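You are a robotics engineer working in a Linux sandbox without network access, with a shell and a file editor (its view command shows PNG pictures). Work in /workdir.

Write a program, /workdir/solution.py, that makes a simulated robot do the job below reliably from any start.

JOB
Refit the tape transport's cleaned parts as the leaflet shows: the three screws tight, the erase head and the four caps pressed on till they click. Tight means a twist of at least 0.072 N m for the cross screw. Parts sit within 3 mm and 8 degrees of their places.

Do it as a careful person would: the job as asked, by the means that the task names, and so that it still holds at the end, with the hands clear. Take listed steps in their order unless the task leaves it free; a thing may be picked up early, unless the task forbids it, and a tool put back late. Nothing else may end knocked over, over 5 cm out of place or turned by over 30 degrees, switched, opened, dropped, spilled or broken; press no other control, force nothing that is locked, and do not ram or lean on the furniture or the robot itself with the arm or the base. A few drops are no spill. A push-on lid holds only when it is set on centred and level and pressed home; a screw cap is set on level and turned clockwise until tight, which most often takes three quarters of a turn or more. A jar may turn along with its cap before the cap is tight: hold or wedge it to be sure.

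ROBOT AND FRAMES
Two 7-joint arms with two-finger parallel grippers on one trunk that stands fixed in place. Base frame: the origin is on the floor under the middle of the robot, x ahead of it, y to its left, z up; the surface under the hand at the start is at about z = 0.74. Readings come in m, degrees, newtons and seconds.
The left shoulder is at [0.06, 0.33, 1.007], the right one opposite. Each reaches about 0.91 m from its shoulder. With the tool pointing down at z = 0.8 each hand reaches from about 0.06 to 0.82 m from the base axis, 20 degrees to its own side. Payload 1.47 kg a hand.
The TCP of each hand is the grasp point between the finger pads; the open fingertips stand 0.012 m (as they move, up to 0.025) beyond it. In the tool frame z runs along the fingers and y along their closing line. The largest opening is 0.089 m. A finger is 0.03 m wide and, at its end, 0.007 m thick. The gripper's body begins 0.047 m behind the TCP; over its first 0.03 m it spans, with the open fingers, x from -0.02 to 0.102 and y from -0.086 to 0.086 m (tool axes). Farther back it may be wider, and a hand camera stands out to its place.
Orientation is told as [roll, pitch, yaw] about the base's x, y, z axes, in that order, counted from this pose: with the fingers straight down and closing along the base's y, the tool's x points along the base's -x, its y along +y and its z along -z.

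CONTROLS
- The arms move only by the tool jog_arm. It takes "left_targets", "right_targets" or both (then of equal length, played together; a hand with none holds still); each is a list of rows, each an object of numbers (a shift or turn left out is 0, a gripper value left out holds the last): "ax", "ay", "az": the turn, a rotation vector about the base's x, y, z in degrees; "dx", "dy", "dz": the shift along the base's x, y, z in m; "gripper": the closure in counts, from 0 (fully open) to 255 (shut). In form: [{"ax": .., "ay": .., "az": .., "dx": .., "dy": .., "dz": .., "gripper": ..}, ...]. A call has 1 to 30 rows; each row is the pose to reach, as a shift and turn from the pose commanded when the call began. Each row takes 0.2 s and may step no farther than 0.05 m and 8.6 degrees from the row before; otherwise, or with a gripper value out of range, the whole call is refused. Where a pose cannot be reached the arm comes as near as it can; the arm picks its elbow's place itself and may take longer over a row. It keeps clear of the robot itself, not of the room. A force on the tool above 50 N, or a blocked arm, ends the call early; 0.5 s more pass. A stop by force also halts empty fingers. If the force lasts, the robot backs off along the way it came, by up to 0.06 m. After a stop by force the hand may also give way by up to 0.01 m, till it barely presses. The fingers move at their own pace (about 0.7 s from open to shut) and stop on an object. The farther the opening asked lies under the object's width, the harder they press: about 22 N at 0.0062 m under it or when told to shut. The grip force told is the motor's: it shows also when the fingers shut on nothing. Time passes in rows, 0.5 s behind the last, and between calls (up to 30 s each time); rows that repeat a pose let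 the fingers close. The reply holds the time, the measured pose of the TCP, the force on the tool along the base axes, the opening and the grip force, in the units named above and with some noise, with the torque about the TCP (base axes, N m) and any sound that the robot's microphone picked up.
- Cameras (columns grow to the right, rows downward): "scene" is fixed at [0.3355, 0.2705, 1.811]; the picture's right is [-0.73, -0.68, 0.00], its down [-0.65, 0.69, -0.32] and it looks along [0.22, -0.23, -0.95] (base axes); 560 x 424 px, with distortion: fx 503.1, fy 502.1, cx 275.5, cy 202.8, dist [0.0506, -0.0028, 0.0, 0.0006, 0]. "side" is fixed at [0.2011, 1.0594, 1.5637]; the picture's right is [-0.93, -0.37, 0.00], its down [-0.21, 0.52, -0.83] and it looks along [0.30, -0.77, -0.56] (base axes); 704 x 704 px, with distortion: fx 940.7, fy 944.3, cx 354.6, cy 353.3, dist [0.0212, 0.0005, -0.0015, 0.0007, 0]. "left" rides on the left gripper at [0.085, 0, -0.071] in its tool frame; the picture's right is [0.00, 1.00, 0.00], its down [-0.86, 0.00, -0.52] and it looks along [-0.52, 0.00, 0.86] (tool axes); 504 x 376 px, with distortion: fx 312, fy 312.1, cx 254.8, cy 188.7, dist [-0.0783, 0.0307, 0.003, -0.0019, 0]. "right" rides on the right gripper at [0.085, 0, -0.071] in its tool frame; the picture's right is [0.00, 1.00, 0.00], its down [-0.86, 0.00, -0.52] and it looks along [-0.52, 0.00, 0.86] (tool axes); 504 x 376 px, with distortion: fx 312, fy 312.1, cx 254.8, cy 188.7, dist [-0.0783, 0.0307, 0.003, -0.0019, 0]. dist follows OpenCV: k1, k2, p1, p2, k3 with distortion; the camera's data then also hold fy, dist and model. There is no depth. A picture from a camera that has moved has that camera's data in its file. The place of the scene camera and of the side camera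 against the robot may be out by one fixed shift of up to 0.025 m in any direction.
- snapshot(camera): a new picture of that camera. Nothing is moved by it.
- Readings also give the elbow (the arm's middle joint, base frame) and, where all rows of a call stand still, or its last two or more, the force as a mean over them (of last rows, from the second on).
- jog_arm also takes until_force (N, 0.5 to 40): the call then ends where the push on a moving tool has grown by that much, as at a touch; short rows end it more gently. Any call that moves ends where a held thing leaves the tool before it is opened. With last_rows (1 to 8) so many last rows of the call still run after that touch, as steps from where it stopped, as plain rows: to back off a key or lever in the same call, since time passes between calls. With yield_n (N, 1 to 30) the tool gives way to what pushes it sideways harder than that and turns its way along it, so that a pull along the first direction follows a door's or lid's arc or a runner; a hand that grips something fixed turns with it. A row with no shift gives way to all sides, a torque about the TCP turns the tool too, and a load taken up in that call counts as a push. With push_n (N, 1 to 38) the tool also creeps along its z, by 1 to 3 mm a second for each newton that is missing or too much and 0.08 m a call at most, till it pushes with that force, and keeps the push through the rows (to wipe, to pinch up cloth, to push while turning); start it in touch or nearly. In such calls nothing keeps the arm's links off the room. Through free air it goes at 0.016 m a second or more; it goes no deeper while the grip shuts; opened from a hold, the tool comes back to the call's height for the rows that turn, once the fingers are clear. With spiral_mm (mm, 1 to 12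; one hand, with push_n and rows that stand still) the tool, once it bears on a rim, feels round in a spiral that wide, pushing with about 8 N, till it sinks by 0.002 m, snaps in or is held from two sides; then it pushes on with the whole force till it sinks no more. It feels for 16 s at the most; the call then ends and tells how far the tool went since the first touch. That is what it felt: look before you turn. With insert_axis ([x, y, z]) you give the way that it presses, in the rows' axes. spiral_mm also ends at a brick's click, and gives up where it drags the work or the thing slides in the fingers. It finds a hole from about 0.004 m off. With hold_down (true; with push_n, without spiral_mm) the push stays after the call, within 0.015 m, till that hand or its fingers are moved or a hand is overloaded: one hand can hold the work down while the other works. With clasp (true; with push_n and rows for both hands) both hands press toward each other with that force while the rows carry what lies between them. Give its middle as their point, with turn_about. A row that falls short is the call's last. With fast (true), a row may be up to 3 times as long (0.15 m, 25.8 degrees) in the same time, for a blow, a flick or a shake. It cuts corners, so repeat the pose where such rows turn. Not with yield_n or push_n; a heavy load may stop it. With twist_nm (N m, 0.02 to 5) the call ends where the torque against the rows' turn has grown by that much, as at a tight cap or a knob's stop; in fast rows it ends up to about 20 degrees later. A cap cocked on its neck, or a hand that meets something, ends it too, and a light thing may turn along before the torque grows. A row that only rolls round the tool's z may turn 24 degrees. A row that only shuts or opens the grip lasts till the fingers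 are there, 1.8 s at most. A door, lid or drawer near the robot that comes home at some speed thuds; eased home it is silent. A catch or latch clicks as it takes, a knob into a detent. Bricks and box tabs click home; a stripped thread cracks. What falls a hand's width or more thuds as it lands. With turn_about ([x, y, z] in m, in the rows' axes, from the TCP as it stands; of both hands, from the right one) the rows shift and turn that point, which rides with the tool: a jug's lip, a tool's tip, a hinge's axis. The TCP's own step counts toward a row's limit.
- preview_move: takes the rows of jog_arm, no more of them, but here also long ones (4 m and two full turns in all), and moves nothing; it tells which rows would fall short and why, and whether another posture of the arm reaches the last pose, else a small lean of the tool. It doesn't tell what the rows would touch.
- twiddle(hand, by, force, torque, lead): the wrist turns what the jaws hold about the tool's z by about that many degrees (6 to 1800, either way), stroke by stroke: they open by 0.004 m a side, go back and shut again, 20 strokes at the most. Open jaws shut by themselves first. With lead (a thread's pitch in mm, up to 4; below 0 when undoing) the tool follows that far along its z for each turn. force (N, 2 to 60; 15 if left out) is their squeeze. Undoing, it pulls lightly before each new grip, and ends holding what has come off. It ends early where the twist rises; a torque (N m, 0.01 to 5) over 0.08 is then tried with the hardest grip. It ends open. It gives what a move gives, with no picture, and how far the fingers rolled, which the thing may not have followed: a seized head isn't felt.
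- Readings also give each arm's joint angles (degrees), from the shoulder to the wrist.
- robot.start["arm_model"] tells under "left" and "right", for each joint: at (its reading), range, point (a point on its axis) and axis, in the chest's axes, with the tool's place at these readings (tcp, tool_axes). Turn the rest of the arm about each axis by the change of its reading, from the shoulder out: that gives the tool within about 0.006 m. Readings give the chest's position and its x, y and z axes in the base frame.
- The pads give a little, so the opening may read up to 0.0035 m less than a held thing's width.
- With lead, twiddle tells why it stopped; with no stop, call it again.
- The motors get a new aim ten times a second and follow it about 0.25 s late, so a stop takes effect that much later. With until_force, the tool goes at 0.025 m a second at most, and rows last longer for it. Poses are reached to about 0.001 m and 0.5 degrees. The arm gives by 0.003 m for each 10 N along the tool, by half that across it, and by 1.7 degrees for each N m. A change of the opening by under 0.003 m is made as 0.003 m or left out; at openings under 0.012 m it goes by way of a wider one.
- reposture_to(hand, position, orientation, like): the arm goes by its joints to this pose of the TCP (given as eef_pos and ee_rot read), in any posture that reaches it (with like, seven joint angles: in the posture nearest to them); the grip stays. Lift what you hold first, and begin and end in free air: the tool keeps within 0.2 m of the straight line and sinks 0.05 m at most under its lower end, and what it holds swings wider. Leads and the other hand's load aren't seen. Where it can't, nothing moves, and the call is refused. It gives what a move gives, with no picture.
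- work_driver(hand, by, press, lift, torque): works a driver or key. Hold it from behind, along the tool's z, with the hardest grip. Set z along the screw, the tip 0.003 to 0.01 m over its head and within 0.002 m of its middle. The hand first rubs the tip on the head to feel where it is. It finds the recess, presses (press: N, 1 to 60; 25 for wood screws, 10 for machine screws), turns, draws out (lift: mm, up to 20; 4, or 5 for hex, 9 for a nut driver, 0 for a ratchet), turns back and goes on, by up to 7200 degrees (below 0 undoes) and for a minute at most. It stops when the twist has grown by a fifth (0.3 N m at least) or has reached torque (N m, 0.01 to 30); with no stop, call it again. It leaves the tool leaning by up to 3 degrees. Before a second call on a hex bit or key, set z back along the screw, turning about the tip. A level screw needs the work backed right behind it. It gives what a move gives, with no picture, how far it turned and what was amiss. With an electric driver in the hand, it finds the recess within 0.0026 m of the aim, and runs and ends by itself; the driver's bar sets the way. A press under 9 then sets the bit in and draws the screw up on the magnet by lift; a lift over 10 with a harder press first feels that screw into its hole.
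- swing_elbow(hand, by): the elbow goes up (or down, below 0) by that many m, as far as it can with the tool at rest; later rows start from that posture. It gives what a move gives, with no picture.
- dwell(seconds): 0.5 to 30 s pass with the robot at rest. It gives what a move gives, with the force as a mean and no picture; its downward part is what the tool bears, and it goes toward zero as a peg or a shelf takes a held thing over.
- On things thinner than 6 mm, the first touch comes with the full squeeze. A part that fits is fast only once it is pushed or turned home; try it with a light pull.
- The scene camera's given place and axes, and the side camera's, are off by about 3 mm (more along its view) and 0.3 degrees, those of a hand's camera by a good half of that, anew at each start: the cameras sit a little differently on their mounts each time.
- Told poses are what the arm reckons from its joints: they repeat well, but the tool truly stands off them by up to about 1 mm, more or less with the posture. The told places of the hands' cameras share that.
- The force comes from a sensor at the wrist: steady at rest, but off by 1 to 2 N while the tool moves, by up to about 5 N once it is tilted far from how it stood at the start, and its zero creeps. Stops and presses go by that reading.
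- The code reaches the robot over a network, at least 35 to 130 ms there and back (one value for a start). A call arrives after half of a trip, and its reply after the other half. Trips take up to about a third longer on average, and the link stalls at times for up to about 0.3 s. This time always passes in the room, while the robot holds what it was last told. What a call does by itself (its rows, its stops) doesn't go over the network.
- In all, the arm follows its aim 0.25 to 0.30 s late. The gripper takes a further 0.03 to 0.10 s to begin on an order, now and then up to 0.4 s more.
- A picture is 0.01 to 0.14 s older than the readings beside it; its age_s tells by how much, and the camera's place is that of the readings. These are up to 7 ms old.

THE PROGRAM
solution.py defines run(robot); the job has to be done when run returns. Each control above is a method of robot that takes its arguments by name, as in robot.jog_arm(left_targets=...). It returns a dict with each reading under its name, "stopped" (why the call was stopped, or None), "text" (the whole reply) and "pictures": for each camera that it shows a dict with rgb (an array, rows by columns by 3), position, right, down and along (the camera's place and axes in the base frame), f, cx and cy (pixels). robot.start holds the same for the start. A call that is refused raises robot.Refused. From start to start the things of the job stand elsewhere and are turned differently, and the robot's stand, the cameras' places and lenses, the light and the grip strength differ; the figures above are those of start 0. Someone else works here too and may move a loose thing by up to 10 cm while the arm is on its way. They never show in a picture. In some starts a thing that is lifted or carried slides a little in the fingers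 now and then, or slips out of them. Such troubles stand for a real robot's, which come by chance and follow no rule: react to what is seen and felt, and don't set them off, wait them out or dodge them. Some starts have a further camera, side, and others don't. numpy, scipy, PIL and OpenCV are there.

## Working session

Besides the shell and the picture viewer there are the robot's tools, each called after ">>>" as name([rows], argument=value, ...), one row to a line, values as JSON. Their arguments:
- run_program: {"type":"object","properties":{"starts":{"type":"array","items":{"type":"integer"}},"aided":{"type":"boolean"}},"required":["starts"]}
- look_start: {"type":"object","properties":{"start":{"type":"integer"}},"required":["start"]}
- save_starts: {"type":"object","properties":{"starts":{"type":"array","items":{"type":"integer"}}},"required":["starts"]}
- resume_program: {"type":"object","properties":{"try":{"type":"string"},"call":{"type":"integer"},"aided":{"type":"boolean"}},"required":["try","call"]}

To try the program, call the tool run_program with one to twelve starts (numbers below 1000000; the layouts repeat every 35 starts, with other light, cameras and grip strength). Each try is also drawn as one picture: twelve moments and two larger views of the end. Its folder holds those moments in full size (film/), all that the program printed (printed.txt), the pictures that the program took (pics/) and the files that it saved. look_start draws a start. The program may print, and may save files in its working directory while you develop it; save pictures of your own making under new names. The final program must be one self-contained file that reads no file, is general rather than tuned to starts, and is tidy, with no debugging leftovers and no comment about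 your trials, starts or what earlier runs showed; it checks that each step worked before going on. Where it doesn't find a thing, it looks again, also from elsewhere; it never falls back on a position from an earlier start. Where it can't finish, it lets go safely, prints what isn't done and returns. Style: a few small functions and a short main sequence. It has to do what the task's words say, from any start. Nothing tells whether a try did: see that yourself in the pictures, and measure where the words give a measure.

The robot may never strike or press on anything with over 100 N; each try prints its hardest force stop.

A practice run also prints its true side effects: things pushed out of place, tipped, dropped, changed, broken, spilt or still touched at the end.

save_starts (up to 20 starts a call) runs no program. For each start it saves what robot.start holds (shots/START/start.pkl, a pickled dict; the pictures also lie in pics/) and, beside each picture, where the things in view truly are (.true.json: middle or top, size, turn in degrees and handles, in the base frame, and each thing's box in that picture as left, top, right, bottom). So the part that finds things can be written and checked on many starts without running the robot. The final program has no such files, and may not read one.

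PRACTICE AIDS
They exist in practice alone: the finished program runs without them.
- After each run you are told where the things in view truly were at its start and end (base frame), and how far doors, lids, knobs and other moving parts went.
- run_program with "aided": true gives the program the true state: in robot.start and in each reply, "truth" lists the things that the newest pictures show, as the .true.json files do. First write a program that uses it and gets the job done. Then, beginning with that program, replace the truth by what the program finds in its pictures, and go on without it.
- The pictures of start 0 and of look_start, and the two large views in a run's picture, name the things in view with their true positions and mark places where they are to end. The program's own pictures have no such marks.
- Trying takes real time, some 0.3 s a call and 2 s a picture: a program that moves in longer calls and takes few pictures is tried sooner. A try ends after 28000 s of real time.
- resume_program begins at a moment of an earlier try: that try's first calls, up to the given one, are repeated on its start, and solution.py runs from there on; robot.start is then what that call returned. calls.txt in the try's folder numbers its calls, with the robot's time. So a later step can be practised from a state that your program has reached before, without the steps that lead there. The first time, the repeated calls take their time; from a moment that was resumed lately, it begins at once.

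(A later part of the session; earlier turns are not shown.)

```bash
cd /workdir && cat src/27_bench.py
```

```text
# ---------------------------------------------------------------- the bench

TABLE_TOP, MAT_TOP, PLATE_TOP = 0.74, 0.7479, 0.7795


class Relief:
    """The heights of all that stands on the table, on a 1 mm grid."""
    CORNER, SIZE = np.array([0.15, -0.95]), (1000, 1800)

    def __init__(self, heights):
        self.heights = heights

    def cells(self, points):
        return np.clip(np.rint((points[..., :2] - self.CORNER) / MM).astype(np.int32), 0, np.array(self.SIZE, np.int32) - 1)

    def under(self, points):
        cells = self.cells(points)
        return self.heights[cells[..., 0], cells[..., 1]]

    def clearance(self, points):
        """How far the lowest of the points stays above it."""
        return (points[..., 2] - self.under(points)).min(-1)

    def widened(self, radius):
        disc = cv2.getStructuringElement(cv2.MORPH_ELLIPSE if abs(radius) < 10 else cv2.MORPH_RECT, (2 * abs(radius) + 1,) * 2)
        return Relief((cv2.dilate if radius > 0 else cv2.erode)(self.heights, disc))

    def plus(self, items):
        """The relief with more (shape, pose) standing on it."""
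        heights = self.heights.copy()
        faces = [corners for shape, pose in items for solid in placed(pose, shape.solids) for corners, _ in solid]
        for corners in faces:
            normal = unit(np.cross(corners[1] - corners[0], corners[2] - corners[1]))
            if normal[2] > 0.1:
                cells = self.cells(corners)
                low, high = cells.min(0), cells.max(0) + 1
                inside = cv2.fillConvexPoly(np.zeros(high - low, np.uint8), (cells - low)[:, ::-1].copy(), 1)
                x, y = np.ogrid[low[0]:high[0], low[1]:high[1]]
                face = (normal @ corners[0] - normal[:2] @ self.CORNER - (normal[0] * x + normal[1] * y) * MM) / normal[2]
                patch = heights[low[0]:high[0], low[1]:high[1]]
                np.maximum(patch, inside * np.minimum(face, corners[:, 2].max()), out=patch)
        return Relief(heights)


def ground_grid(step, height):
    """Points all over the table, at one height."""
    return np.stack(np.broadcast_arrays(*np.ogrid[0.22:0.96:step, -0.76:0.68:step], height), -1)


def find_mat(views):
    grid = ground_grid(0.004, MAT_TOP)
    votes = np.zeros(grid.shape[:2], np.float32)
    for view in views:
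        green = sample(tints(view), view.project(grid))[..., 0] < 0.1
        votes += view.shows(grid.reshape(-1, 3)).reshape(votes.shape) * np.where(green, 1, -1)
    cover = cv2.blur(votes, (215, 70), borderType=cv2.BORDER_CONSTANT)
    if cover.max() < 0.05:
        raise Trouble("the mat is not in sight")
    return fit_mat(shift(grid.reshape(-1, 3)[cover.argmax()]), views)


def fit_mat(guess, views):
    return fit(MAT, guess, views, leeway((8, 8, 0.05), (0.01, 0.01, 1)), (8, 5, 3, 2, 1.5, 1))[0]


class Bench:
    """What is known of the table: the mat and its holders, the chassis, the loose parts and the fitted ones."""

    def __init__(self, mat, arms=()):
        self.mat, self.arms, self.chassis, self.loose, self.fitted = mat, arms, None, [], {}
        self.hints, self.chance = {}, np.random.default_rng(0)
        table = Relief(np.full(Relief.SIZE, TABLE_TOP, np.float32))
        self.bare = table.plus([(MAT, mat), (HOLDERS, mat), (SURROUNDINGS, mat)])

    def assembly(self):
        """The chassis and the parts fitted to it, as (shape, pose)."""
        if self.chassis is None:
            return []
        return [(CHASSIS, self.chassis)] + [(part.shape, self.chassis @ part.pose) for part in self.fitted.values()]

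    def home(self, seat):
        """Where a part belongs."""
        if seat.base:
            return self.chassis @ self.fitted[seat.base].pose @ inverse(seat.base.pose) @ seat.pose
        return self.chassis @ seat.pose

    def missing(self, kind):
        return kind.count - sum(part.kind is kind for part in [*self.loose, *self.fitted.values()])

    def others(self, but=None):
        return [(thing.shape, thing.pose) for thing in self.loose if thing is not but]

    def relief(self, but=None):
        return self.bare.plus(self.assembly() + self.others(but))

    def evidence(self, view):
        """The colour odds of a view, blanked where it shows the hand, known things or no table."""
        size = view.image.shape[:2]
        pixels = np.indices(size).reshape(2, -1)[::-1].T
        floor = view.on_plane(pixels, TABLE_TOP)
        back = inverse(self.mat)
        blank = (apply(back, floor)[:, 0] < -0.41) | SURROUNDINGS.hides(apply(back, view.eye), apply(back, floor))
        on_plate, covers = np.zeros_like(blank), [(HOLDERS.solids, self.mat)]
        if self.chassis is not None:
            for height in np.linspace(MAT_TOP, PLATE_TOP, 4):
                point = view.eye + (floor - view.eye) * (height - view.eye[2]) / (TABLE_TOP - view.eye[2])
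                beyond = (abs(apply(inverse(self.chassis), point)[:, :2]) - [0.12, 0.085]).max(1)
                blank |= beyond < 0.002
            on_plate = beyond < -0.002
            covers += [(CHASSIS.solids[2:], self.chassis)] + [(shape.solids, pose) for shape, pose in self.assembly()[1:]]
        off_mat = np.uint8(~MAT.hides(apply(back, view.eye), apply(back, floor) - 0.001 * Z))
        odds = colour_odds(view, off_mat.reshape(size), on_plate.reshape(size)) * (on_plate | ~blank).reshape(size)
        for solids, pose in covers + [(shape.solids, pose) for shape, pose in view.screens]:
            blank_out(odds, view, solids, pose)
        return odds


def blank_out(odds, view, solids, pose):
    cover = np.zeros(odds.shape[1:], np.uint8)
    for solid in solids:
        corners = apply(pose, np.vstack([solid[0][0], solid[1][0]]))
        if ((corners - view.eye) @ view.pose[:3, 2]).min() > 0.04:
            cv2.fillConvexPoly(cover, cv2.convexHull(np.int32(np.rint(view.project(corners)))), 1)
    odds[:, cv2.dilate(cover, np.ones((5, 5), np.uint8)) > 0] = 0


# ---------------------------------------------------------------- finding things

def colour_merit(shape, poses, seen, most=2000):
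    """For each pose, the log odds of the shape's colours summed over its skin in mm2, and the area in sight."""
    every = 1 + len(shape.skin_points) // most
    points, sizes = apply(poses, shape.skin_points[::every]), every * shape.skin_sizes[::every]
    normals = shape.skin_normals[::every] @ poses[:, :3, :3].transpose(0, 2, 1)
    colours = shape.skin_colours[::every] - 1 + len(TINTS) * (normals[..., 2] < 0.5)
    merit, area = 0, 1e-6
    for view, odds in seen:
        column, row = np.moveaxis(np.rint(view.project(points)).astype(int), -1, 0)
        inside = (column >= 0) & (column < odds.shape[2]) & (row >= 0) & (row < odds.shape[1])
        values = odds[colours, row * inside, column * inside] * inside
        facing = 1.5 * sizes * np.maximum(dot(normals, unit(view.eye - points)), 0) ** 2 * (values != 0)
        merit, area = merit + (facing * values).sum(1), area + facing.sum(1)
    return merit, area


def laid(shape, rest, places, ground):
    """Poses of a shape that rests on the ground at places given as x, y, yaw and two tilts."""
    poses = np.tile(np.eye(4), (len(places), 1, 1))
    poses[:, :3, :3] = Rotation.from_euler("zxy", places[:, 2:], degrees=True).as_matrix() @ rest[:3, :3]
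    poses[:, :2, 3] = places[:, :2] - (poses[:, :3, :3] @ shape.middle)[:, :2]
    poses[:, 2, 3] = -ground.clearance(apply(poses, shape.feet))
    return poses


def settle(shape, rest, spot, yaw, seen, ground, uneven):
    """The place near a spot where a shape lies low and best suits the colours seen."""
    chance = np.random.default_rng(0)
    spread = np.array([0.004 + shape.radius / 4] * 2 + [30] + [20 * uneven] * 2)
    places = np.array([[*spot[:2], yaw, 0, 0]] * 12)
    for _ in range(8 + 4 * uneven):
        places = np.vstack([places, np.repeat(places, 6, 0) + chance.normal(size=(72, 5)) * spread])
        poses = laid(shape, rest, places, ground)
        merit, area = colour_merit(shape, poses, seen, 280)
        unrest = np.hypot(*places[:, 3:].T) / 400 + apply(poses, shape.middle)[:, 2] / 0.02
        order = np.argsort(area.mean() * unrest - merit)[:12]
        places, spread = places[order], spread * (0.76 if uneven else 0.68)
    return places[:1] if merit[order[0]] > 0.3 * area[order[0]] else None


def recognise(kind, spot, seen, ground):
    """The likeliest way in which a part lies near a spot, or None if it is not there."""
    shape, big, best = kind.shape, bool(kind.shape.radius > 0.05), None
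    seen = [pair for pair in seen if pair[0].shows(spot[None], -10 - 100 * big)[0]]
    seen = sorted(seen, key=lambda pair: np.linalg.norm(pair[0].eye - spot))[:3 + 3 * big]
    if not seen:
        return None
    nearby = spot + np.random.default_rng(0).uniform(-1, 1, (300, 3)) * shape.radius
    uneven = bool(not big and np.ptp(ground.under(nearby)) > 0.002)
    for rest, yaw in ((rest, yaw) for rest in kind.rests + kind.leans * uneven for yaw in kind.yaws(rest, 90)):
        place = settle(shape, rest, spot, yaw, seen, ground, uneven)
        for tilted in range(0 if place is None else 1 + uneven):
            pose = laid(shape, rest, place * [1, 1, 1, tilted, tilted], ground)[0]
            slack = leeway((2, 2, 1.5), 8) if tilted else leeway((3, 3, 0.2), (0.1, 0.1, 10))
            pose, agreement = best_fit(shape, around(pose, 5) if big else [pose], [view for view, _ in seen], slack,
                                       (6, 4, 4) * big + (3, 2, 1.5, 1, 1))
            merit, area = (value[0] for value in colour_merit(shape, pose[None], seen))
            total = (merit + 6 * shape.gap / MM * (agreement - 0.25).sum()) / len(seen) * (0.93 if tilted else 1)
            if agreement.mean() > 0.24 and merit > 0.5 * area and total > (best.merit if best else 0.1 * shape.skin_sizes.sum()):
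                best = Thing(kind, kind.levelled(pose), total)
                best.note = agreement.mean(), merit / area, not tilted  # dev
    return best


def hot_spots(kind, seen, ground, count):
    """Where the main colour of a part shows most."""
    shape, grid = kind.shape, ground_grid(0.002, 0.0)
    grid[..., 2] = np.minimum(ground.under(grid), PLATE_TOP) + (0.032 if kind is TRANSPORT else min(shape.radius / 2, 0.01))
    colour = np.bincount(shape.skin_colours - 1, shape.skin_sizes * np.maximum(shape.skin_normals @ kind.rests[0][2, :3], 0)).argmax()
    total, looks = np.zeros((2, *grid.shape[:2]), np.float32)
    for view, odds in seen:
        columns, rows = np.float32(view.project(grid)).transpose(2, 0, 1)
        values = cv2.remap(odds[colour::len(TINTS)].max(0), columns, rows, cv2.INTER_NEAREST)
        total, looks = total + np.maximum(values, -1), looks + (values != 0)
    heat = cv2.GaussianBlur(total / np.maximum(looks, 1.5), (0, 0), min(shape.radius / 0.008, 8 + 20 * (kind is TRANSPORT)))
    for _ in range(count):
        spot = grid.reshape(-1, 3)[heat.argmax()]
        if heat.max() < 0.1:
            return
        heat[np.linalg.norm(grid[..., :2] - spot[:2], axis=2) < 1.1 * shape.radius] = 0
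        yield spot


def find_all(wanted, seen, ground):
    """Finds parts of the wanted kinds, the plainest first, and blanks them out of what was seen."""
    def support(thing):
        return colour_merit(thing.shape, thing.pose[None], seen)[0][0]

    candidates = [recognise(kind, spot, seen, ground) for kind in dict.fromkeys(wanted)
                  for spot in hot_spots(kind, seen, ground, 2 * wanted.count(kind) + 1)]
    found = []
    for thing, first in [(thing, support(thing)) for thing in sorted(filter(None, candidates), key=lambda thing: -thing.merit)]:
        if sum(other.kind is thing.kind for other in found) < wanted.count(thing.kind) and support(thing) > 0.6 * first > 0:
            found.append(thing)
            for view, odds in seen:
                blank_out(odds, view, thing.shape.solids, thing.pose)
    return found


def take_stock(bench, views):
    """Finds the chassis and all loose parts anew."""
    bench.chassis, bench.loose = None, []
    found = find_all([TRANSPORT], [(view, bench.evidence(view)) for view in views], bench.bare)
    if not found:
        raise Trouble("the chassis is not in sight")
    bench.chassis = found[0].pose
    seen, ground = [(view, bench.evidence(view)) for view in views], bench.relief().widened(-1)
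    for kinds in (LOOSE_KINDS[:-1], LOOSE_KINDS, LOOSE_KINDS):
        bench.loose += find_all([kind for kind in kinds for _ in range(bench.missing(kind))], seen, ground)
    bench.hints = {kind: list(hot_spots(kind, seen, ground, 3 + bench.missing(kind))) for kind in LOOSE_KINDS if bench.missing(kind)}
```

```bash
cd /workdir && cat src/30_arm.py src/40_plan.py
```

```text
# ---------------------------------------------------------------- arms

DOWN = turn(Y, 180)
FULL = 0.0888


def facing(yaw, tilt=0):
    """The tool pointing down with its camera toward a compass direction; a tilt turns the camera's side up."""
    return turn(Z, yaw + 180) @ turn(Y, tilt) @ DOWN


def swing(a, b, axis):
    """Degrees from one direction to another about an axis."""
    return np.degrees(np.arctan2(dot(np.cross(a, b), axis), dot(a, b)))


def apart(a, b):
    """How far two poses differ: the shift, with the turn counted at 0.1 m from its axis."""
    return np.linalg.norm(difference(a, b) * [1, 1, 1, 0.1, 0.1, 0.1])


def between(start, goal, step=0.045):
    """Evenly spaced poses after the start, up to the goal."""
    way = difference(start, goal)
    count = int(np.ceil(max(np.linalg.norm(way[:3]) / step, np.degrees(np.linalg.norm(way[3:])) / 8, 1)))
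    return [moved(start, way * (i + 1) / count) for i in range(count)]


def at_least(poses, height):
    """Poses lifted to a height, where they lie lower."""
    poses = poses.copy()
    poses[..., 2, 3] = np.maximum(poses[..., 2, 3], height)
    return poses


def row_of(numbers):
    return dict(zip(("dx", "dy", "dz", "ax", "ay", "az"), map(float, [*numbers[:3], *np.degrees(numbers[3:])])))


def body_points(opening):
    """Points all over the gripper's body, its camera and the wrist."""
    return np.vstack([points for shape in (palm(opening), WRIST) for points in (shape.edge_points, shape.skin_points)])


class Arm:
    """One arm with its hand and camera. What it holds is a Thing with a pose in the tool's frame."""

    def __init__(self, robot, side):
        self.robot, self.side, self.reply = robot, side, robot.start
        self.sign = 1 if side == "left" else -1
        shoulder = robot.start["arm_model"][side]["point"][0]
        self.shoulder = robot.start["chest position"] + np.dot(shoulder, robot.start["chest axes"])
        self.parking = at(550, 450 * self.sign, 1030) @ facing(0)
        self.aim, self.mount, self.clicks = self.pose, CAMERA, 0
        self.bench = self.other = self.held = None

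    def read(self, name):
        return np.array(self.reply[f"{self.side}_{name}"])

    @property
    def pose(self):
        roll, pitch, yaw = self.read("ee_rot")
        return shift(self.read("eef_pos")) @ turn(Z, yaw) @ turn(Y, pitch) @ turn(X, roll) @ DOWN

    @property
    def width(self):
        return round(float(self.read("width")), 4)

    def bearing(self, point):
        return swing(X, (point - self.shoulder) * [1, 1, 0], Z)

    def joints(self, poses):
        """Joint angles that give tool poses with the elbow straight up, and how far the arm is stretched."""
        upper, lower, z = 0.2977, 0.3512, poses[..., :3, 2]
        hub = poses[..., :3, 3] - 0.2468 * z - self.shoulder
        forearm = unit(hub * [1, 1, 0])
        for _ in range(8):
            lever = unit(forearm - z * dot(forearm, z)[..., None])
            wrist = hub - 0.076 * lever
            out, span = unit(wrist * [1, 1, 0]), np.linalg.norm(wrist, axis=-1)
            slope, excess = np.arccos(wrist[..., 2] / span), (upper ** 2 - lower ** 2) / span
            lift = slope - np.arccos(np.clip((span + excess) / (2 * upper), -1, 1)) - 0.1773
            dip = slope + np.arccos(np.clip((span - excess) / (2 * lower), -1, 1)) + 0.2225
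            forearm = out * np.sin(dip)[..., None] + Z * np.cos(dip)[..., None]
        angles = [swing(X, out, Z), np.degrees(lift), 0 * lift, np.degrees(dip - lift),
                  swing(np.cross(Z, out), np.cross(lever, z), forearm), angle(forearm, z), swing(lever, poses[..., :3, 0], z)]
        return np.stack(angles, -1) * np.where(np.arange(7) % 2, 1, -self.sign), span

    def effort(self, poses, margin=0):
        """A cost for each tool pose; endless at full stretch, by the other arm, or with a straight or wound-up wrist."""
        angles, span = self.joints(poses)
        _, _, _, _, twist, bend, roll = np.moveaxis(abs(angles), -1, 0)
        side = np.minimum(self.sign * poses[..., 1, 3], self.sign * (poses[..., 1, 3] - 0.25 * poses[..., 1, 2]))
        possible = ((span < 0.645 - 0.005 * margin) & (span > 0.25) & (twist < 140 - 30 * margin) & (bend > 12 + 6 * margin)
                    & (roll < 170 - 10 * margin) & (side > 0.02 * margin - 0.25))
        return np.where(possible, (span / 0.645) ** 20 + (twist / 90) ** 2 + (20 / (bend + 1)) ** 2 + (roll / 150) ** 2, np.inf)

    def call(self, control, **arguments):
        self.reply = getattr(self.robot, control)(**arguments)
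        self.clicks += "click" in self.reply["text"]
        return self.reply["stopped"]

    def jog(self, poses, opening=None, **options):
        """Moves through poses; gives why it stopped early, if it did."""
        grip = {} if opening is None else {"gripper": int(round(np.clip(255 * (1 - opening / FULL), 0, 255)))}
        for batch in (poses[first:first + 30] for first in range(0, len(poses), 30)):
            rows = [row_of(difference(self.aim, pose)) | grip for pose in batch]
            stopped = self.call("jog_arm", **{f"{self.side}_targets": rows}, **options)
            if not options and not stopped and apart(self.pose, batch[-1]) > 0.012:
                stopped = "it fell short"
            if stopped:
                way = unit(difference(self.aim, batch[-1])[:3])
                self.aim = shift(way * (way @ difference(self.aim, self.pose)[:3])) @ self.aim if options else self.pose
                return stopped
            self.aim = batch[-1]
        return None

    def move(self, poses, opening=None):
        if stopped := self.jog(poses, opening):
            raise Trouble(f"the {self.side} arm stopped: {stopped}")

    def go(self, goal, opening=None, step=0.02):
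        """Goes straight through free air and comes to rest at the goal."""
        self.move(between(self.aim, goal, step) + [goal] * 2, opening)
        for waited in (False, True, True):
            if apart(self.pose, goal) > 0.002:
                self.aim = self.pose if waited else self.aim
                self.move(between(self.aim, goal) + [goal] * 2)

    def touch(self, goal, force, step=0.001):
        """Goes straight toward the goal till it meets that force; tells whether it did."""
        return bool(self.jog(between(self.aim, goal, step) + [goal], until_force=force))

    def grip(self, opening):
        self.move([self.aim] * 2, opening)

    def align(self, goal, point=np.zeros(3), tolerance=0.0004):
        """Comes down to a pose again and again, as each arrival errs anew, till a point on the tool is over its place."""
        errors = []
        for _ in range(7):
            self.move(between(self.aim, raised(goal, 3), 0.01) + [goal] * 2)
            errors.append((apply(self.pose, point) - apply(goal, point)) * [1, 1, 0])
            if np.linalg.norm(errors[-1]) < tolerance:
                return
            if len(errors) % 2 == 0:
                self.aim = shift(0.6 * np.mean(errors[-2:], axis=0)) @ self.aim

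    def sweep(self, start, goal, winding):
        """Poses from one to another that tilt and roll the tool evenly, with so many extra turns."""
        ends = []
        for pose in (start, goal):
            tilt, bearing = Rotation.align_vectors([pose[:3, 2]], [-Z])[0], self.bearing(pose[:3, 3])
            roll = (swing(X, tilt.inv().apply(pose[:3, 0]), Z) - bearing + 180) % 360 - 180
            ends.append(np.r_[pose[:3, 3], tilt.as_rotvec(degrees=True), bearing + roll + 360 * winding * len(ends)])
        way = ends[1] - ends[0]
        count = int(np.ceil(max(np.linalg.norm(way[:3]) / 0.045, (np.linalg.norm(way[3:6]) + abs(way[6])) / 8, 1)))
        return [shift(step[:3]) @ turn(step[3:6], 1) @ facing(step[6]) for step in np.linspace(*ends, count + 1)[1:]]

    def route(self, goal, opening):
        """Poses that lead up, across and down to a goal, clear of all that stands on the table."""
        ground, points = self.bench.relief().widened(10), [fingers(opening).feet, body_points(opening)]
        points = np.vstack(points + ([apply(self.held.pose, self.held.shape.feet)] if self.held else []))
        for detour, level, winding in itertools.product((0, 1), np.arange(0.8, 1.1, 0.025), (0, 1, -1)):
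            start, end = at_least(self.aim, level), at_least(goal, level)
            middle = shift([0.52, (start[1, 3] + end[1, 3]) / 2, max(level, 0.9)]) @ facing(0)
            across = self.sweep(start, middle, 0) + self.sweep(middle, end, winding) if detour else self.sweep(start, end, winding)
            poses = np.array([start] + across)
            smooth = abs(np.diff(self.joints(poses)[0], axis=0)).max() < 30 and np.isfinite(self.effort(poses[1:])).all()
            if smooth and ground.clearance(apply(poses, points)).min() > 0.012:
                up = between(self.aim, start, 0.03) + [start] if start[2, 3] > self.aim[2, 3] else []
                return up + across + [end] * bool(end[2, 3] > goal[2, 3])
        raise Trouble(f"the {self.side} arm has no free way")

    def travel(self, goal, opening=None):
        """Goes to a pose anywhere over the table, once the other arm is out of the way."""
        if not self.other.held and goal is not self.parking:
            self.other.park()
        self.move(self.route(goal, max(self.width, opening or 0)), opening)
        self.go(goal, step=0.03)

    def park(self):
        if apart(self.aim, self.parking) > 0.02:
            self.travel(self.parking)
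            if abs(self.read("joint angles")[2]) > 30:
                self.reposture(self.parking)

    def reposture(self, goal):
        """Goes to a pose by the joints, ending with the elbow straight up."""
        orientation = Rotation.from_matrix((goal @ DOWN)[:3, :3]).as_euler("xyz", degrees=True)
        stopped = self.call("reposture_to", hand=self.side, position=goal[:3, 3].tolist(),
                            orientation=orientation.tolist(), like=self.joints(goal)[0].tolist())
        self.aim = self.pose if stopped else goal

    def look(self):
        """A view through the hand's camera; the arm is to be at rest."""
        picture = self.robot.snapshot(camera=self.side)["pictures"][self.side]
        return View(picture, self.pose @ self.mount, [(fingers(self.width), self.pose), (palm(FULL), self.pose)])

    def calibrate(self):
        """Measures how the camera sits on the hand, by the open fingers in its picture; gives that view."""
        view = self.look()
        view.screens, screens = [], view.screens
        hand, agreement = fit(fingers(self.width), self.pose, [view], leeway(2, 0.2), (6, 4, 3, 2, 1.5, 1, 1))
        if agreement.mean() < 0.2:
            raise Trouble(f"the {self.side} camera does not show the fingers")
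        self.mount = inverse(hand) @ view.pose
        view.pose, view.screens = self.pose @ self.mount, screens
        return view


# ---------------------------------------------------------------- choosing how to hold and carry

OPEN_BY, RELEASE_BY = 0.009, 0.005


class Room:
    """Tells how well a hand fits in among the things on the table."""

    def __init__(self, bench, but=None):
        self.arms, self.relief = bench.arms, bench.relief(but)
        self.snug, self.ample, self.wide = (self.relief.widened(radius) for radius in (1, 3, 9))

    def crowding(self, tools, openings):
        """A cost for how near the hand comes to things; endless where it would touch them."""
        jaws = np.vstack([fingers(opening).edge_points for opening in openings])
        jaws = apply(np.float32(tools), np.float32(jaws[jaws[:, 2] > jaws[:, 2].max() - 0.03][::3]))
        cost = np.where(self.snug.clearance(jaws) < -0.0005, np.inf, np.clip(0.5 - self.ample.clearance(jaws) / 0.002, 0, 2))
        left = np.isfinite(cost)
        body = apply(np.float32(tools[left]), np.float32(body_points(max(openings))))
        cost[left] += np.where(self.wide.clearance(body) < 0.003, np.inf, 0)
        return cost

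    def strain(self, tools, *openings):
        """For each arm, a cost for each tool pose with the fingers at these openings; endless where it cannot be taken."""
        size, tools = tools.shape[:-2], tools.reshape(-1, 4, 4)
        tilt, skew = angle(tools[:, :3, 2], -Z), abs(angle(tools[:, :3, 1], Z) - 90)
        cost, left = np.full((2, len(tools)), np.inf), (tilt < 68) & (skew < 25)
        for row, arm in zip(cost, self.arms):
            row[left] = (arm.effort(tools[left], 1) + arm.effort(at_least(tools[left], 0.865), 1)) / 2
        left = np.flatnonzero(np.isfinite(cost).any(0))
        for batch in np.array_split(left, 1 + len(left) // 500):
            cost[:, batch] += (tilt[batch] / 45) ** 2 + (skew[batch] / 10) ** 2 + self.crowding(tools[batch], openings)
        return cost.reshape(2, *size)

    def holding(self, kind, pose, spare):
        """The cost of holding a part at a pose and opening the fingers by so much: by arm, turn and grip."""
        grips, widths, _ = kind.grips
        tools = (pose @ kind.turns)[:, None] @ inverse(grips)
        cost = np.empty((2, *tools.shape[:2]))
        for width in np.unique(widths):
            cost[..., widths == width] = self.strain(tools[:, widths == width], width, width + spare)
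        return cost

    def resting_places(self, kind, near):
        """Poses in which a part can be laid down on free ground: near a point, and where both arms reach."""
        grid = ground_grid(0.01, 0.0).reshape(-1, 3)
        level = self.relief.widened(40).under(grid) - self.relief.widened(-25).under(grid) < 0.001
        grid = grid[level & (self.relief.under(grid) < MAT_TOP + MM) & (grid[:, 0] > 0.4) & (grid[:, 0] < 0.72)]
        anchors = near[:2], (0.5, 0), (0.55, 0.2), (0.55, -0.2)
        spots = np.unique([grid[np.linalg.norm(grid[:, :2] - anchor, axis=1).argmin(), :2] for anchor in anchors], axis=0)
        return [laid(kind.shape, rest, np.array([[*spot, yaw, 0, 0]]), self.relief)[0]
                for spot in spots for rest in kind.rests for yaw in kind.yaws(rest, 60)]


def cheapest(cost, what):
    if not np.isfinite(cost.min()):
        raise Trouble(f"no hand can get at the {what}")
    return np.unravel_index(cost.argmin(), cost.shape)


def plan(bench, part, seat, whim):
    """The next move of a part toward its seat, by way of resting places if one grip won't do.

    Gives the arm, the tool's pose, the part as held, its width, the resting place or None, and its turn there."""
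    kind, room = part.kind, Room(bench, part)
    grips, widths, own = kind.grips
    own = own + whim * bench.chance.random(len(own))
    start = room.holding(kind, part.pose, OPEN_BY)
    places, ends = [None], [room.holding(kind, raised(bench.home(seat), seat.drop), RELEASE_BY)]
    if (start.min(1) + ends[0].min(1) + own).min() > 10:
        places += room.resting_places(kind, part.middle)
        ends += [room.holding(kind, place, OPEN_BY) for place in places[1:]]
    least = np.array([end.min(1) for end in ends])
    legs = np.array([(one + least + own).min((1, 2)) + 3 for one in least])
    to_go = np.where(np.arange(len(places)), np.inf, 0)
    for _ in range(2):
        to_go = np.minimum(to_go, (legs + to_go).min(1))
    stop, side, grip = cheapest(start.min(1) + least + own + to_go[:, None, None], kind.name)
    tool = part.pose @ kind.turns[start[side, :, grip].argmin()] @ inverse(grips[grip])
    return bench.arms[side], tool, Thing(kind, grips[grip]), widths[grip], places[stop], kind.turns[ends[stop][side, :, grip].argmin()]


def nose_down(point, opening):
    """Tool poses, upright and tilted, that have the fingers' lowest point at a given one."""
    return np.array([shift(point) @ at(0, 0, 3.9) @ facing(yaw, tilt) @ at(12 * np.sign(tilt), 0, 3.9 - fingertip(opening) / MM)
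                     for tilt in (0, 15, 30, 45) for yaw in range(0, 360, 15)])


def change_of_hands(bench):
    """A cost for bringing in an arm that is parked."""
    return np.array([[float(apart(arm.aim, arm.parking) < 0.02)] for arm in bench.arms])
```

```bash
cd /workdir && cat src/50_skills.py
```

```text
# ---------------------------------------------------------------- looking around

def set_up(robot):
    """Brings both arms to an easy posture, measures their cameras and finds the mat."""
    arms, views = (Arm(robot, "left"), Arm(robot, "right")), []
    for arm in arms:
        arm.go(at(450, 330 * arm.sign, 1030) @ DOWN, FULL, step=0.045)
        arm.reposture(at(580, 330 * arm.sign, 1030) @ facing(0))
        arm.go(arm.aim)
        views.append(arm.calibrate())
        arm.go(arm.parking, step=0.045)
    bench = Bench(find_mat(views), arms)
    for arm, other in zip(arms, arms[::-1]):
        arm.bench, arm.other = bench, other
    return bench


def survey(bench):
    """Looks the whole table over, from slightly other places each time, and notes what lies where."""
    views, stray = [], bench.chance.uniform(-15, 15, 2)
    for arm in sorted(bench.arms, key=lambda arm: apart(arm.aim, arm.parking) < 0.02):
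        for x, z, tilt, stations in ((-45, 182, 0, (400, 240, 80)), (80, 165, 22, (80, 240, 400))):
            for y in stations:
                pose = bench.mat @ at(x + stray[0], y * arm.sign + stray[1], z) @ facing(0, tilt)
                while not np.isfinite(arm.effort(pose, 1)):
                    pose = shift((arm.parking - pose)[:3, 3] * [0.05, 0.05, 0]) @ pose
                arm.travel(pose, FULL)
                views.append(arm.look())
    bench.mat = fit_mat(bench.mat, views)
    take_stock(bench, views)


def close_look(bench, spot):
    """Two views of a spot from close by."""
    choices = np.array(list(itertools.product((0.145, 0.17, 0.2, 0.24), (20, 0, 38, 55), range(0, 360, 20))))
    middles = np.array([shift(spot) @ facing(yaw, tilt) @ shift(-CAMERA[:3, 3] - distance * CAMERA[:3, 2])
                        for distance, tilt, yaw in choices])
    pairs, room = middles[:, None] @ np.array([at(0, -40, 0), at(0, 40, 0)]), Room(bench)
    rays = spot + unit(apply(pairs, CAMERA[:3, 3]) - spot)[:, :, None] * np.linspace(0.02, 0.07, 12)[:, None]
    cost = (room.strain(raised(pairs, -12), FULL).max(2) + change_of_hands(bench) + 3 * (room.relief.clearance(rays) < 0).sum(1)
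            + choices[:, 0] / 0.02 + abs(choices[:, 1] - 20) / 15 + bench.chance.random(len(choices)) / 2
            + [angle(middles[:, :3, 0], arm.aim[:3, 0]) / 90 for arm in bench.arms])
    side, best = cheapest(cost, "place to be looked at")
    arm, views = bench.arms[side], []
    for pose in sorted(pairs[best], key=lambda pose: apart(pose, arm.aim)):
        arm.travel(pose, FULL)
        views.append(arm.look())
    return views


def inspect(bench, kind, spot):
    """Looks closely for a part at a spot; what is seen replaces what was noted there."""
    seen = [(view, bench.evidence(view)) for view in close_look(bench, spot)]
    bench.loose = [thing for thing in bench.loose if thing.kind is not kind or np.linalg.norm(thing.middle - spot) > 0.006]
    for (view, odds), (shape, pose) in itertools.product(seen, bench.others()):
        blank_out(odds, view, shape.solids, pose)
    part = recognise(kind, spot, seen, bench.relief().widened(-1))
    bench.loose += [part] if part else []
    return part


def locate(bench, kind):
    """A loose part of a kind, seen from close by just now."""
    for _ in range(3):
        for spot in bench.chance.permutation([thing.middle for thing in bench.loose if thing.kind is kind]):
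            if part := inspect(bench, kind, spot):
                return part
        while bench.hints.get(kind):
            if part := inspect(bench, kind, bench.hints[kind].pop(0)):
                return part
        survey(bench)
    raise Trouble(f"no {kind.name} is to be seen")


def sight_chassis(bench, views, screens=(), base=None):
    """Corrects the place of the chassis, and of one part on it, by views in which more things stand in the way."""
    for view in views:
        view.screens += list(screens)
    plain = [copy.copy(view) for view in views]
    for view in plain:
        view.screens = view.screens + bench.assembly()[1:]
    pose, agreement = best_fit(CHASSIS, around(bench.chassis, 2), plain, leeway((2, 2, 0.3), (0.05, 0.05, 1)), (4, 3, 2, 1.5, 1, 0.8))
    if agreement.mean() < 0.25:
        raise Trouble("the chassis is not where it was")
    bench.chassis = pose
    if base:
        part = bench.fitted[base]
        part.pose = inverse(pose) @ fit(part.shape, pose @ part.pose, views, leeway((0.4, 0.4, 0.02), (0.02, 0.02, 2)), (2, 1.5, 1, 0.8))[0]


def sight_load(arm, view, upward=1.0):
    """How the held part sits in the hand, as a view shows it; its height is known to so many mm."""
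    guess, axes = arm.pose @ arm.held.pose, arm.pose[:3, :3].T
    pivot = shift(apply(arm.pose, fingertip(arm.width) * Z * 0.8))
    guesses = around(guess, 3, axes[::2]) + [pivot @ turn(axes[1], pitch) @ inverse(pivot) @ guess for pitch in (-12, 12)]
    slack = leeway((1, 1, upward), 0) + leeway(0, (0.5, 3, 1), arm.pose)
    pose, agreement = best_fit(arm.held.shape, guesses, [view], slack, (3, 2, 1.5, 1, 1, 0.8))
    if agreement.mean() < 0.2:
        raise Trouble(f"the {arm.held.kind.name} does not sit in the fingers as it was taken")
    return inverse(arm.pose) @ pose


# ---------------------------------------------------------------- handling

def take(arm, held, width, name):
    """Shuts the fingers on a part of known width."""
    arm.grip(0)
    if not -0.0036 < arm.width - width < 0.0022:
        arm.grip(max(width, arm.width) + OPEN_BY)
        raise Trouble(f"the fingers did not find the {name}")
    arm.held = held


def let_go(arm):
    arm.held = None
    arm.grip(max(arm.width + RELEASE_BY, 0.013))


def lift(arm, millimetres):
    arm.move(between(arm.aim, raised(arm.aim, millimetres), 0.012))


def pick(arm, part, tool, held, width):
    arm.travel(raised(tool, 36), width + OPEN_BY)
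    if not arm.touch(raised(tool, 4), 5, 0.004):
        arm.touch(raised(tool, -0.7), 3)
    error = (inverse(arm.pose) @ tool)[:3, 3]
    if np.linalg.norm(error) > 0.0025:
        raise Trouble(f"the fingers met something beside the {part.kind.name}")
    take(arm, Thing(part.kind, shift(error * [1, 0, 1]) @ held.pose), width, part.kind.name)
    arm.bench.loose.remove(part)
    lift(arm, 36)


def lay_down(arm, pose):
    """Sets the held part down at a pose."""
    tool, kind = pose @ inverse(arm.held.pose), arm.held.kind
    arm.travel(raised(tool, 14))
    arm.touch(raised(tool, -3), 4, 0.002)
    let_go(arm)
    arm.bench.loose.append(Thing(kind, kind.levelled(pose)))
    lift(arm, 30)


def insert(arm, seat, symmetry):
    """Puts the held part over its post or into its hole; where it lands on the rim, looks and tries again."""
    bench, upward = arm.bench, 1.0
    arm.travel(raised(bench.home(seat) @ symmetry @ inverse(arm.held.pose), seat.entry + 9))
    for attempt in range(9):
        view = arm.look()
        grip = sight_load(arm, view, upward)
        sight_chassis(bench, [view], [(arm.held.shape, arm.pose @ grip)], seat.base)
        tool = bench.home(seat) @ symmetry @ inverse(grip)
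        if apart(grip, arm.held.pose) > 0.005:
            arm.held.pose = grip
            arm.travel(raised(tool, seat.entry + 9))
            continue
        tool = at(*bench.chance.normal(size=2) * 0.15 * attempt, 0) @ tool
        arm.align(raised(tool, seat.entry + 2.5), grip[:3, 3])
        force = seat.force * (1 + 0.5 * attempt * seat.clicks)
        if not arm.touch(raised(tool, seat.entry - 5), force) or seat.clicks:
            arm.touch(raised(tool, seat.drop - 2 - 5 * seat.clicks), max(force, 5) + 6 * seat.clicks, 0.002)
        short = (arm.pose - tool)[2, 3] / MM
        if short < seat.entry - 3.5:
            let_go(arm)
            return lift(arm, 24)
        arm.held.pose, upward = inverse(arm.pose) @ raised(arm.pose @ grip, seat.entry - short), 0.3
        arm.go(raised(tool, seat.entry + 6))
    raise Trouble(f"the {seat.name} does not go in")


def press(bench, seat):
    """Presses on a part with the shut fingers."""
    tools = nose_down(apply(bench.home(seat), seat.kind.shape.corners[:, 2].max() * Z), 0)
    turning = [angle(tools[:, :3, 0], arm.aim[:3, 0]) / 90 for arm in bench.arms]
    side, best = cheapest(Room(bench).strain(raised(tools, 2), 0) + change_of_hands(bench) + turning, seat.name)
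    arm, tool = bench.arms[side], tools[best]
    arm.travel(raised(tool, seat.entry + 8), 0)
    arm.touch(tool, 5, 0.002)
    arm.touch(raised(tool, -14), 32)
    lift(arm, 24)


def sight_seat(bench, seat):
    """Where a part that was put on its seat is now, and how far it stands too high and aside, in mm."""
    shape = seat.kind.shape
    views = close_look(bench, apply(bench.home(seat), shape.middle))
    sight_chassis(bench, views, base=seat.base)
    home, play = bench.home(seat), 3 if seat.base else 0.3
    for view in views:
        view.screens += [(part.shape, bench.chassis @ part.pose) for other, part in bench.fitted.items() if other is not seat]
    guesses = [raised(home, height) for height in np.arange(0, seat.entry, 3)]
    pose, agreement = best_fit(shape, guesses, views, leeway((0.6, 0.6, 2), (play, play, 3)), (3, 2, 1.5, 1, 1, 0.8))
    if agreement.mean() < 0.25:
        raise Trouble(f"the {seat.name} is not on its seat")
    marks = shape.middle + np.outer([-0.017, 0.017] if seat.kind.fold < 3 else [0], X)
    errors = (apply(pose, marks) - apply(home, marks)) / MM
    return pose, errors[:, 2].mean(), np.hypot(*errors[:, :2].T).max()


def recover(bench):
    """After a trouble: backs off, lays down what is held, and looks at everything anew."""
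    for arm in bench.arms:
        if arm.held and arm.width < 0.002:
            arm.held = None
        if arm.aim[2, 3] < 0.87:
            arm.go(at_least(arm.aim, 0.87), step=0.012)
        if arm.held:
            room, kind = Room(bench), arm.held.kind
            poses = np.array(room.resting_places(kind, arm.aim[:3, 3]))[:, None] @ kind.turns
            cost = room.strain(raised(poses @ inverse(arm.held.pose), 2), arm.width + RELEASE_BY)[bench.arms.index(arm)]
            lay_down(arm, poses[cheapest(cost, "table")])
    survey(bench)


def bring(bench, part, seat, whim):
    """Carries a part to its seat, changing grips on the way if need be."""
    for _ in range(4):
        arm, tool, held, width, stop, symmetry = plan(bench, part, seat, whim)
        pick(arm, part, tool, held, width)
        if stop is None:
            return insert(arm, seat, symmetry)
        lay_down(arm, stop @ symmetry)
        part = inspect(bench, seat.kind, bench.loose[-1].middle) or locate(bench, seat.kind)
    raise Trouble(f"the {seat.kind.name} cannot be turned the right way up")


def refit(bench, seat):
    """Fits one part, and checks that it sits right."""
    part, last = None, None
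    for attempt in range(7):
        try:
            clicks = sum(arm.clicks for arm in bench.arms)
            bring(bench, part or locate(bench, seat.kind), seat, attempt / 2)
            bench.fitted[seat] = Thing(seat.kind, seat.pose)
            for _ in range(2 * seat.clicks):
                if sum(arm.clicks for arm in bench.arms) == clicks:
                    press(bench, seat)
            pose, height, aside = sight_seat(bench, seat)
            if abs(height) < 1.5 and aside < (0.8 + 0.2 * attempt if seat.kind.fold < 3 else 2):
                bench.fitted[seat].pose = inverse(bench.chassis) @ raised(pose, -height)
                return
            del bench.fitted[seat]
            part, last = Thing(seat.kind, seat.kind.levelled(pose)), f"the {seat.name} sits askew"
            bench.loose.append(part)
        except Trouble as trouble:
            bench.fitted.pop(seat, None)
            part, last = None, trouble
            recover(bench)
    raise Trouble(last)
```

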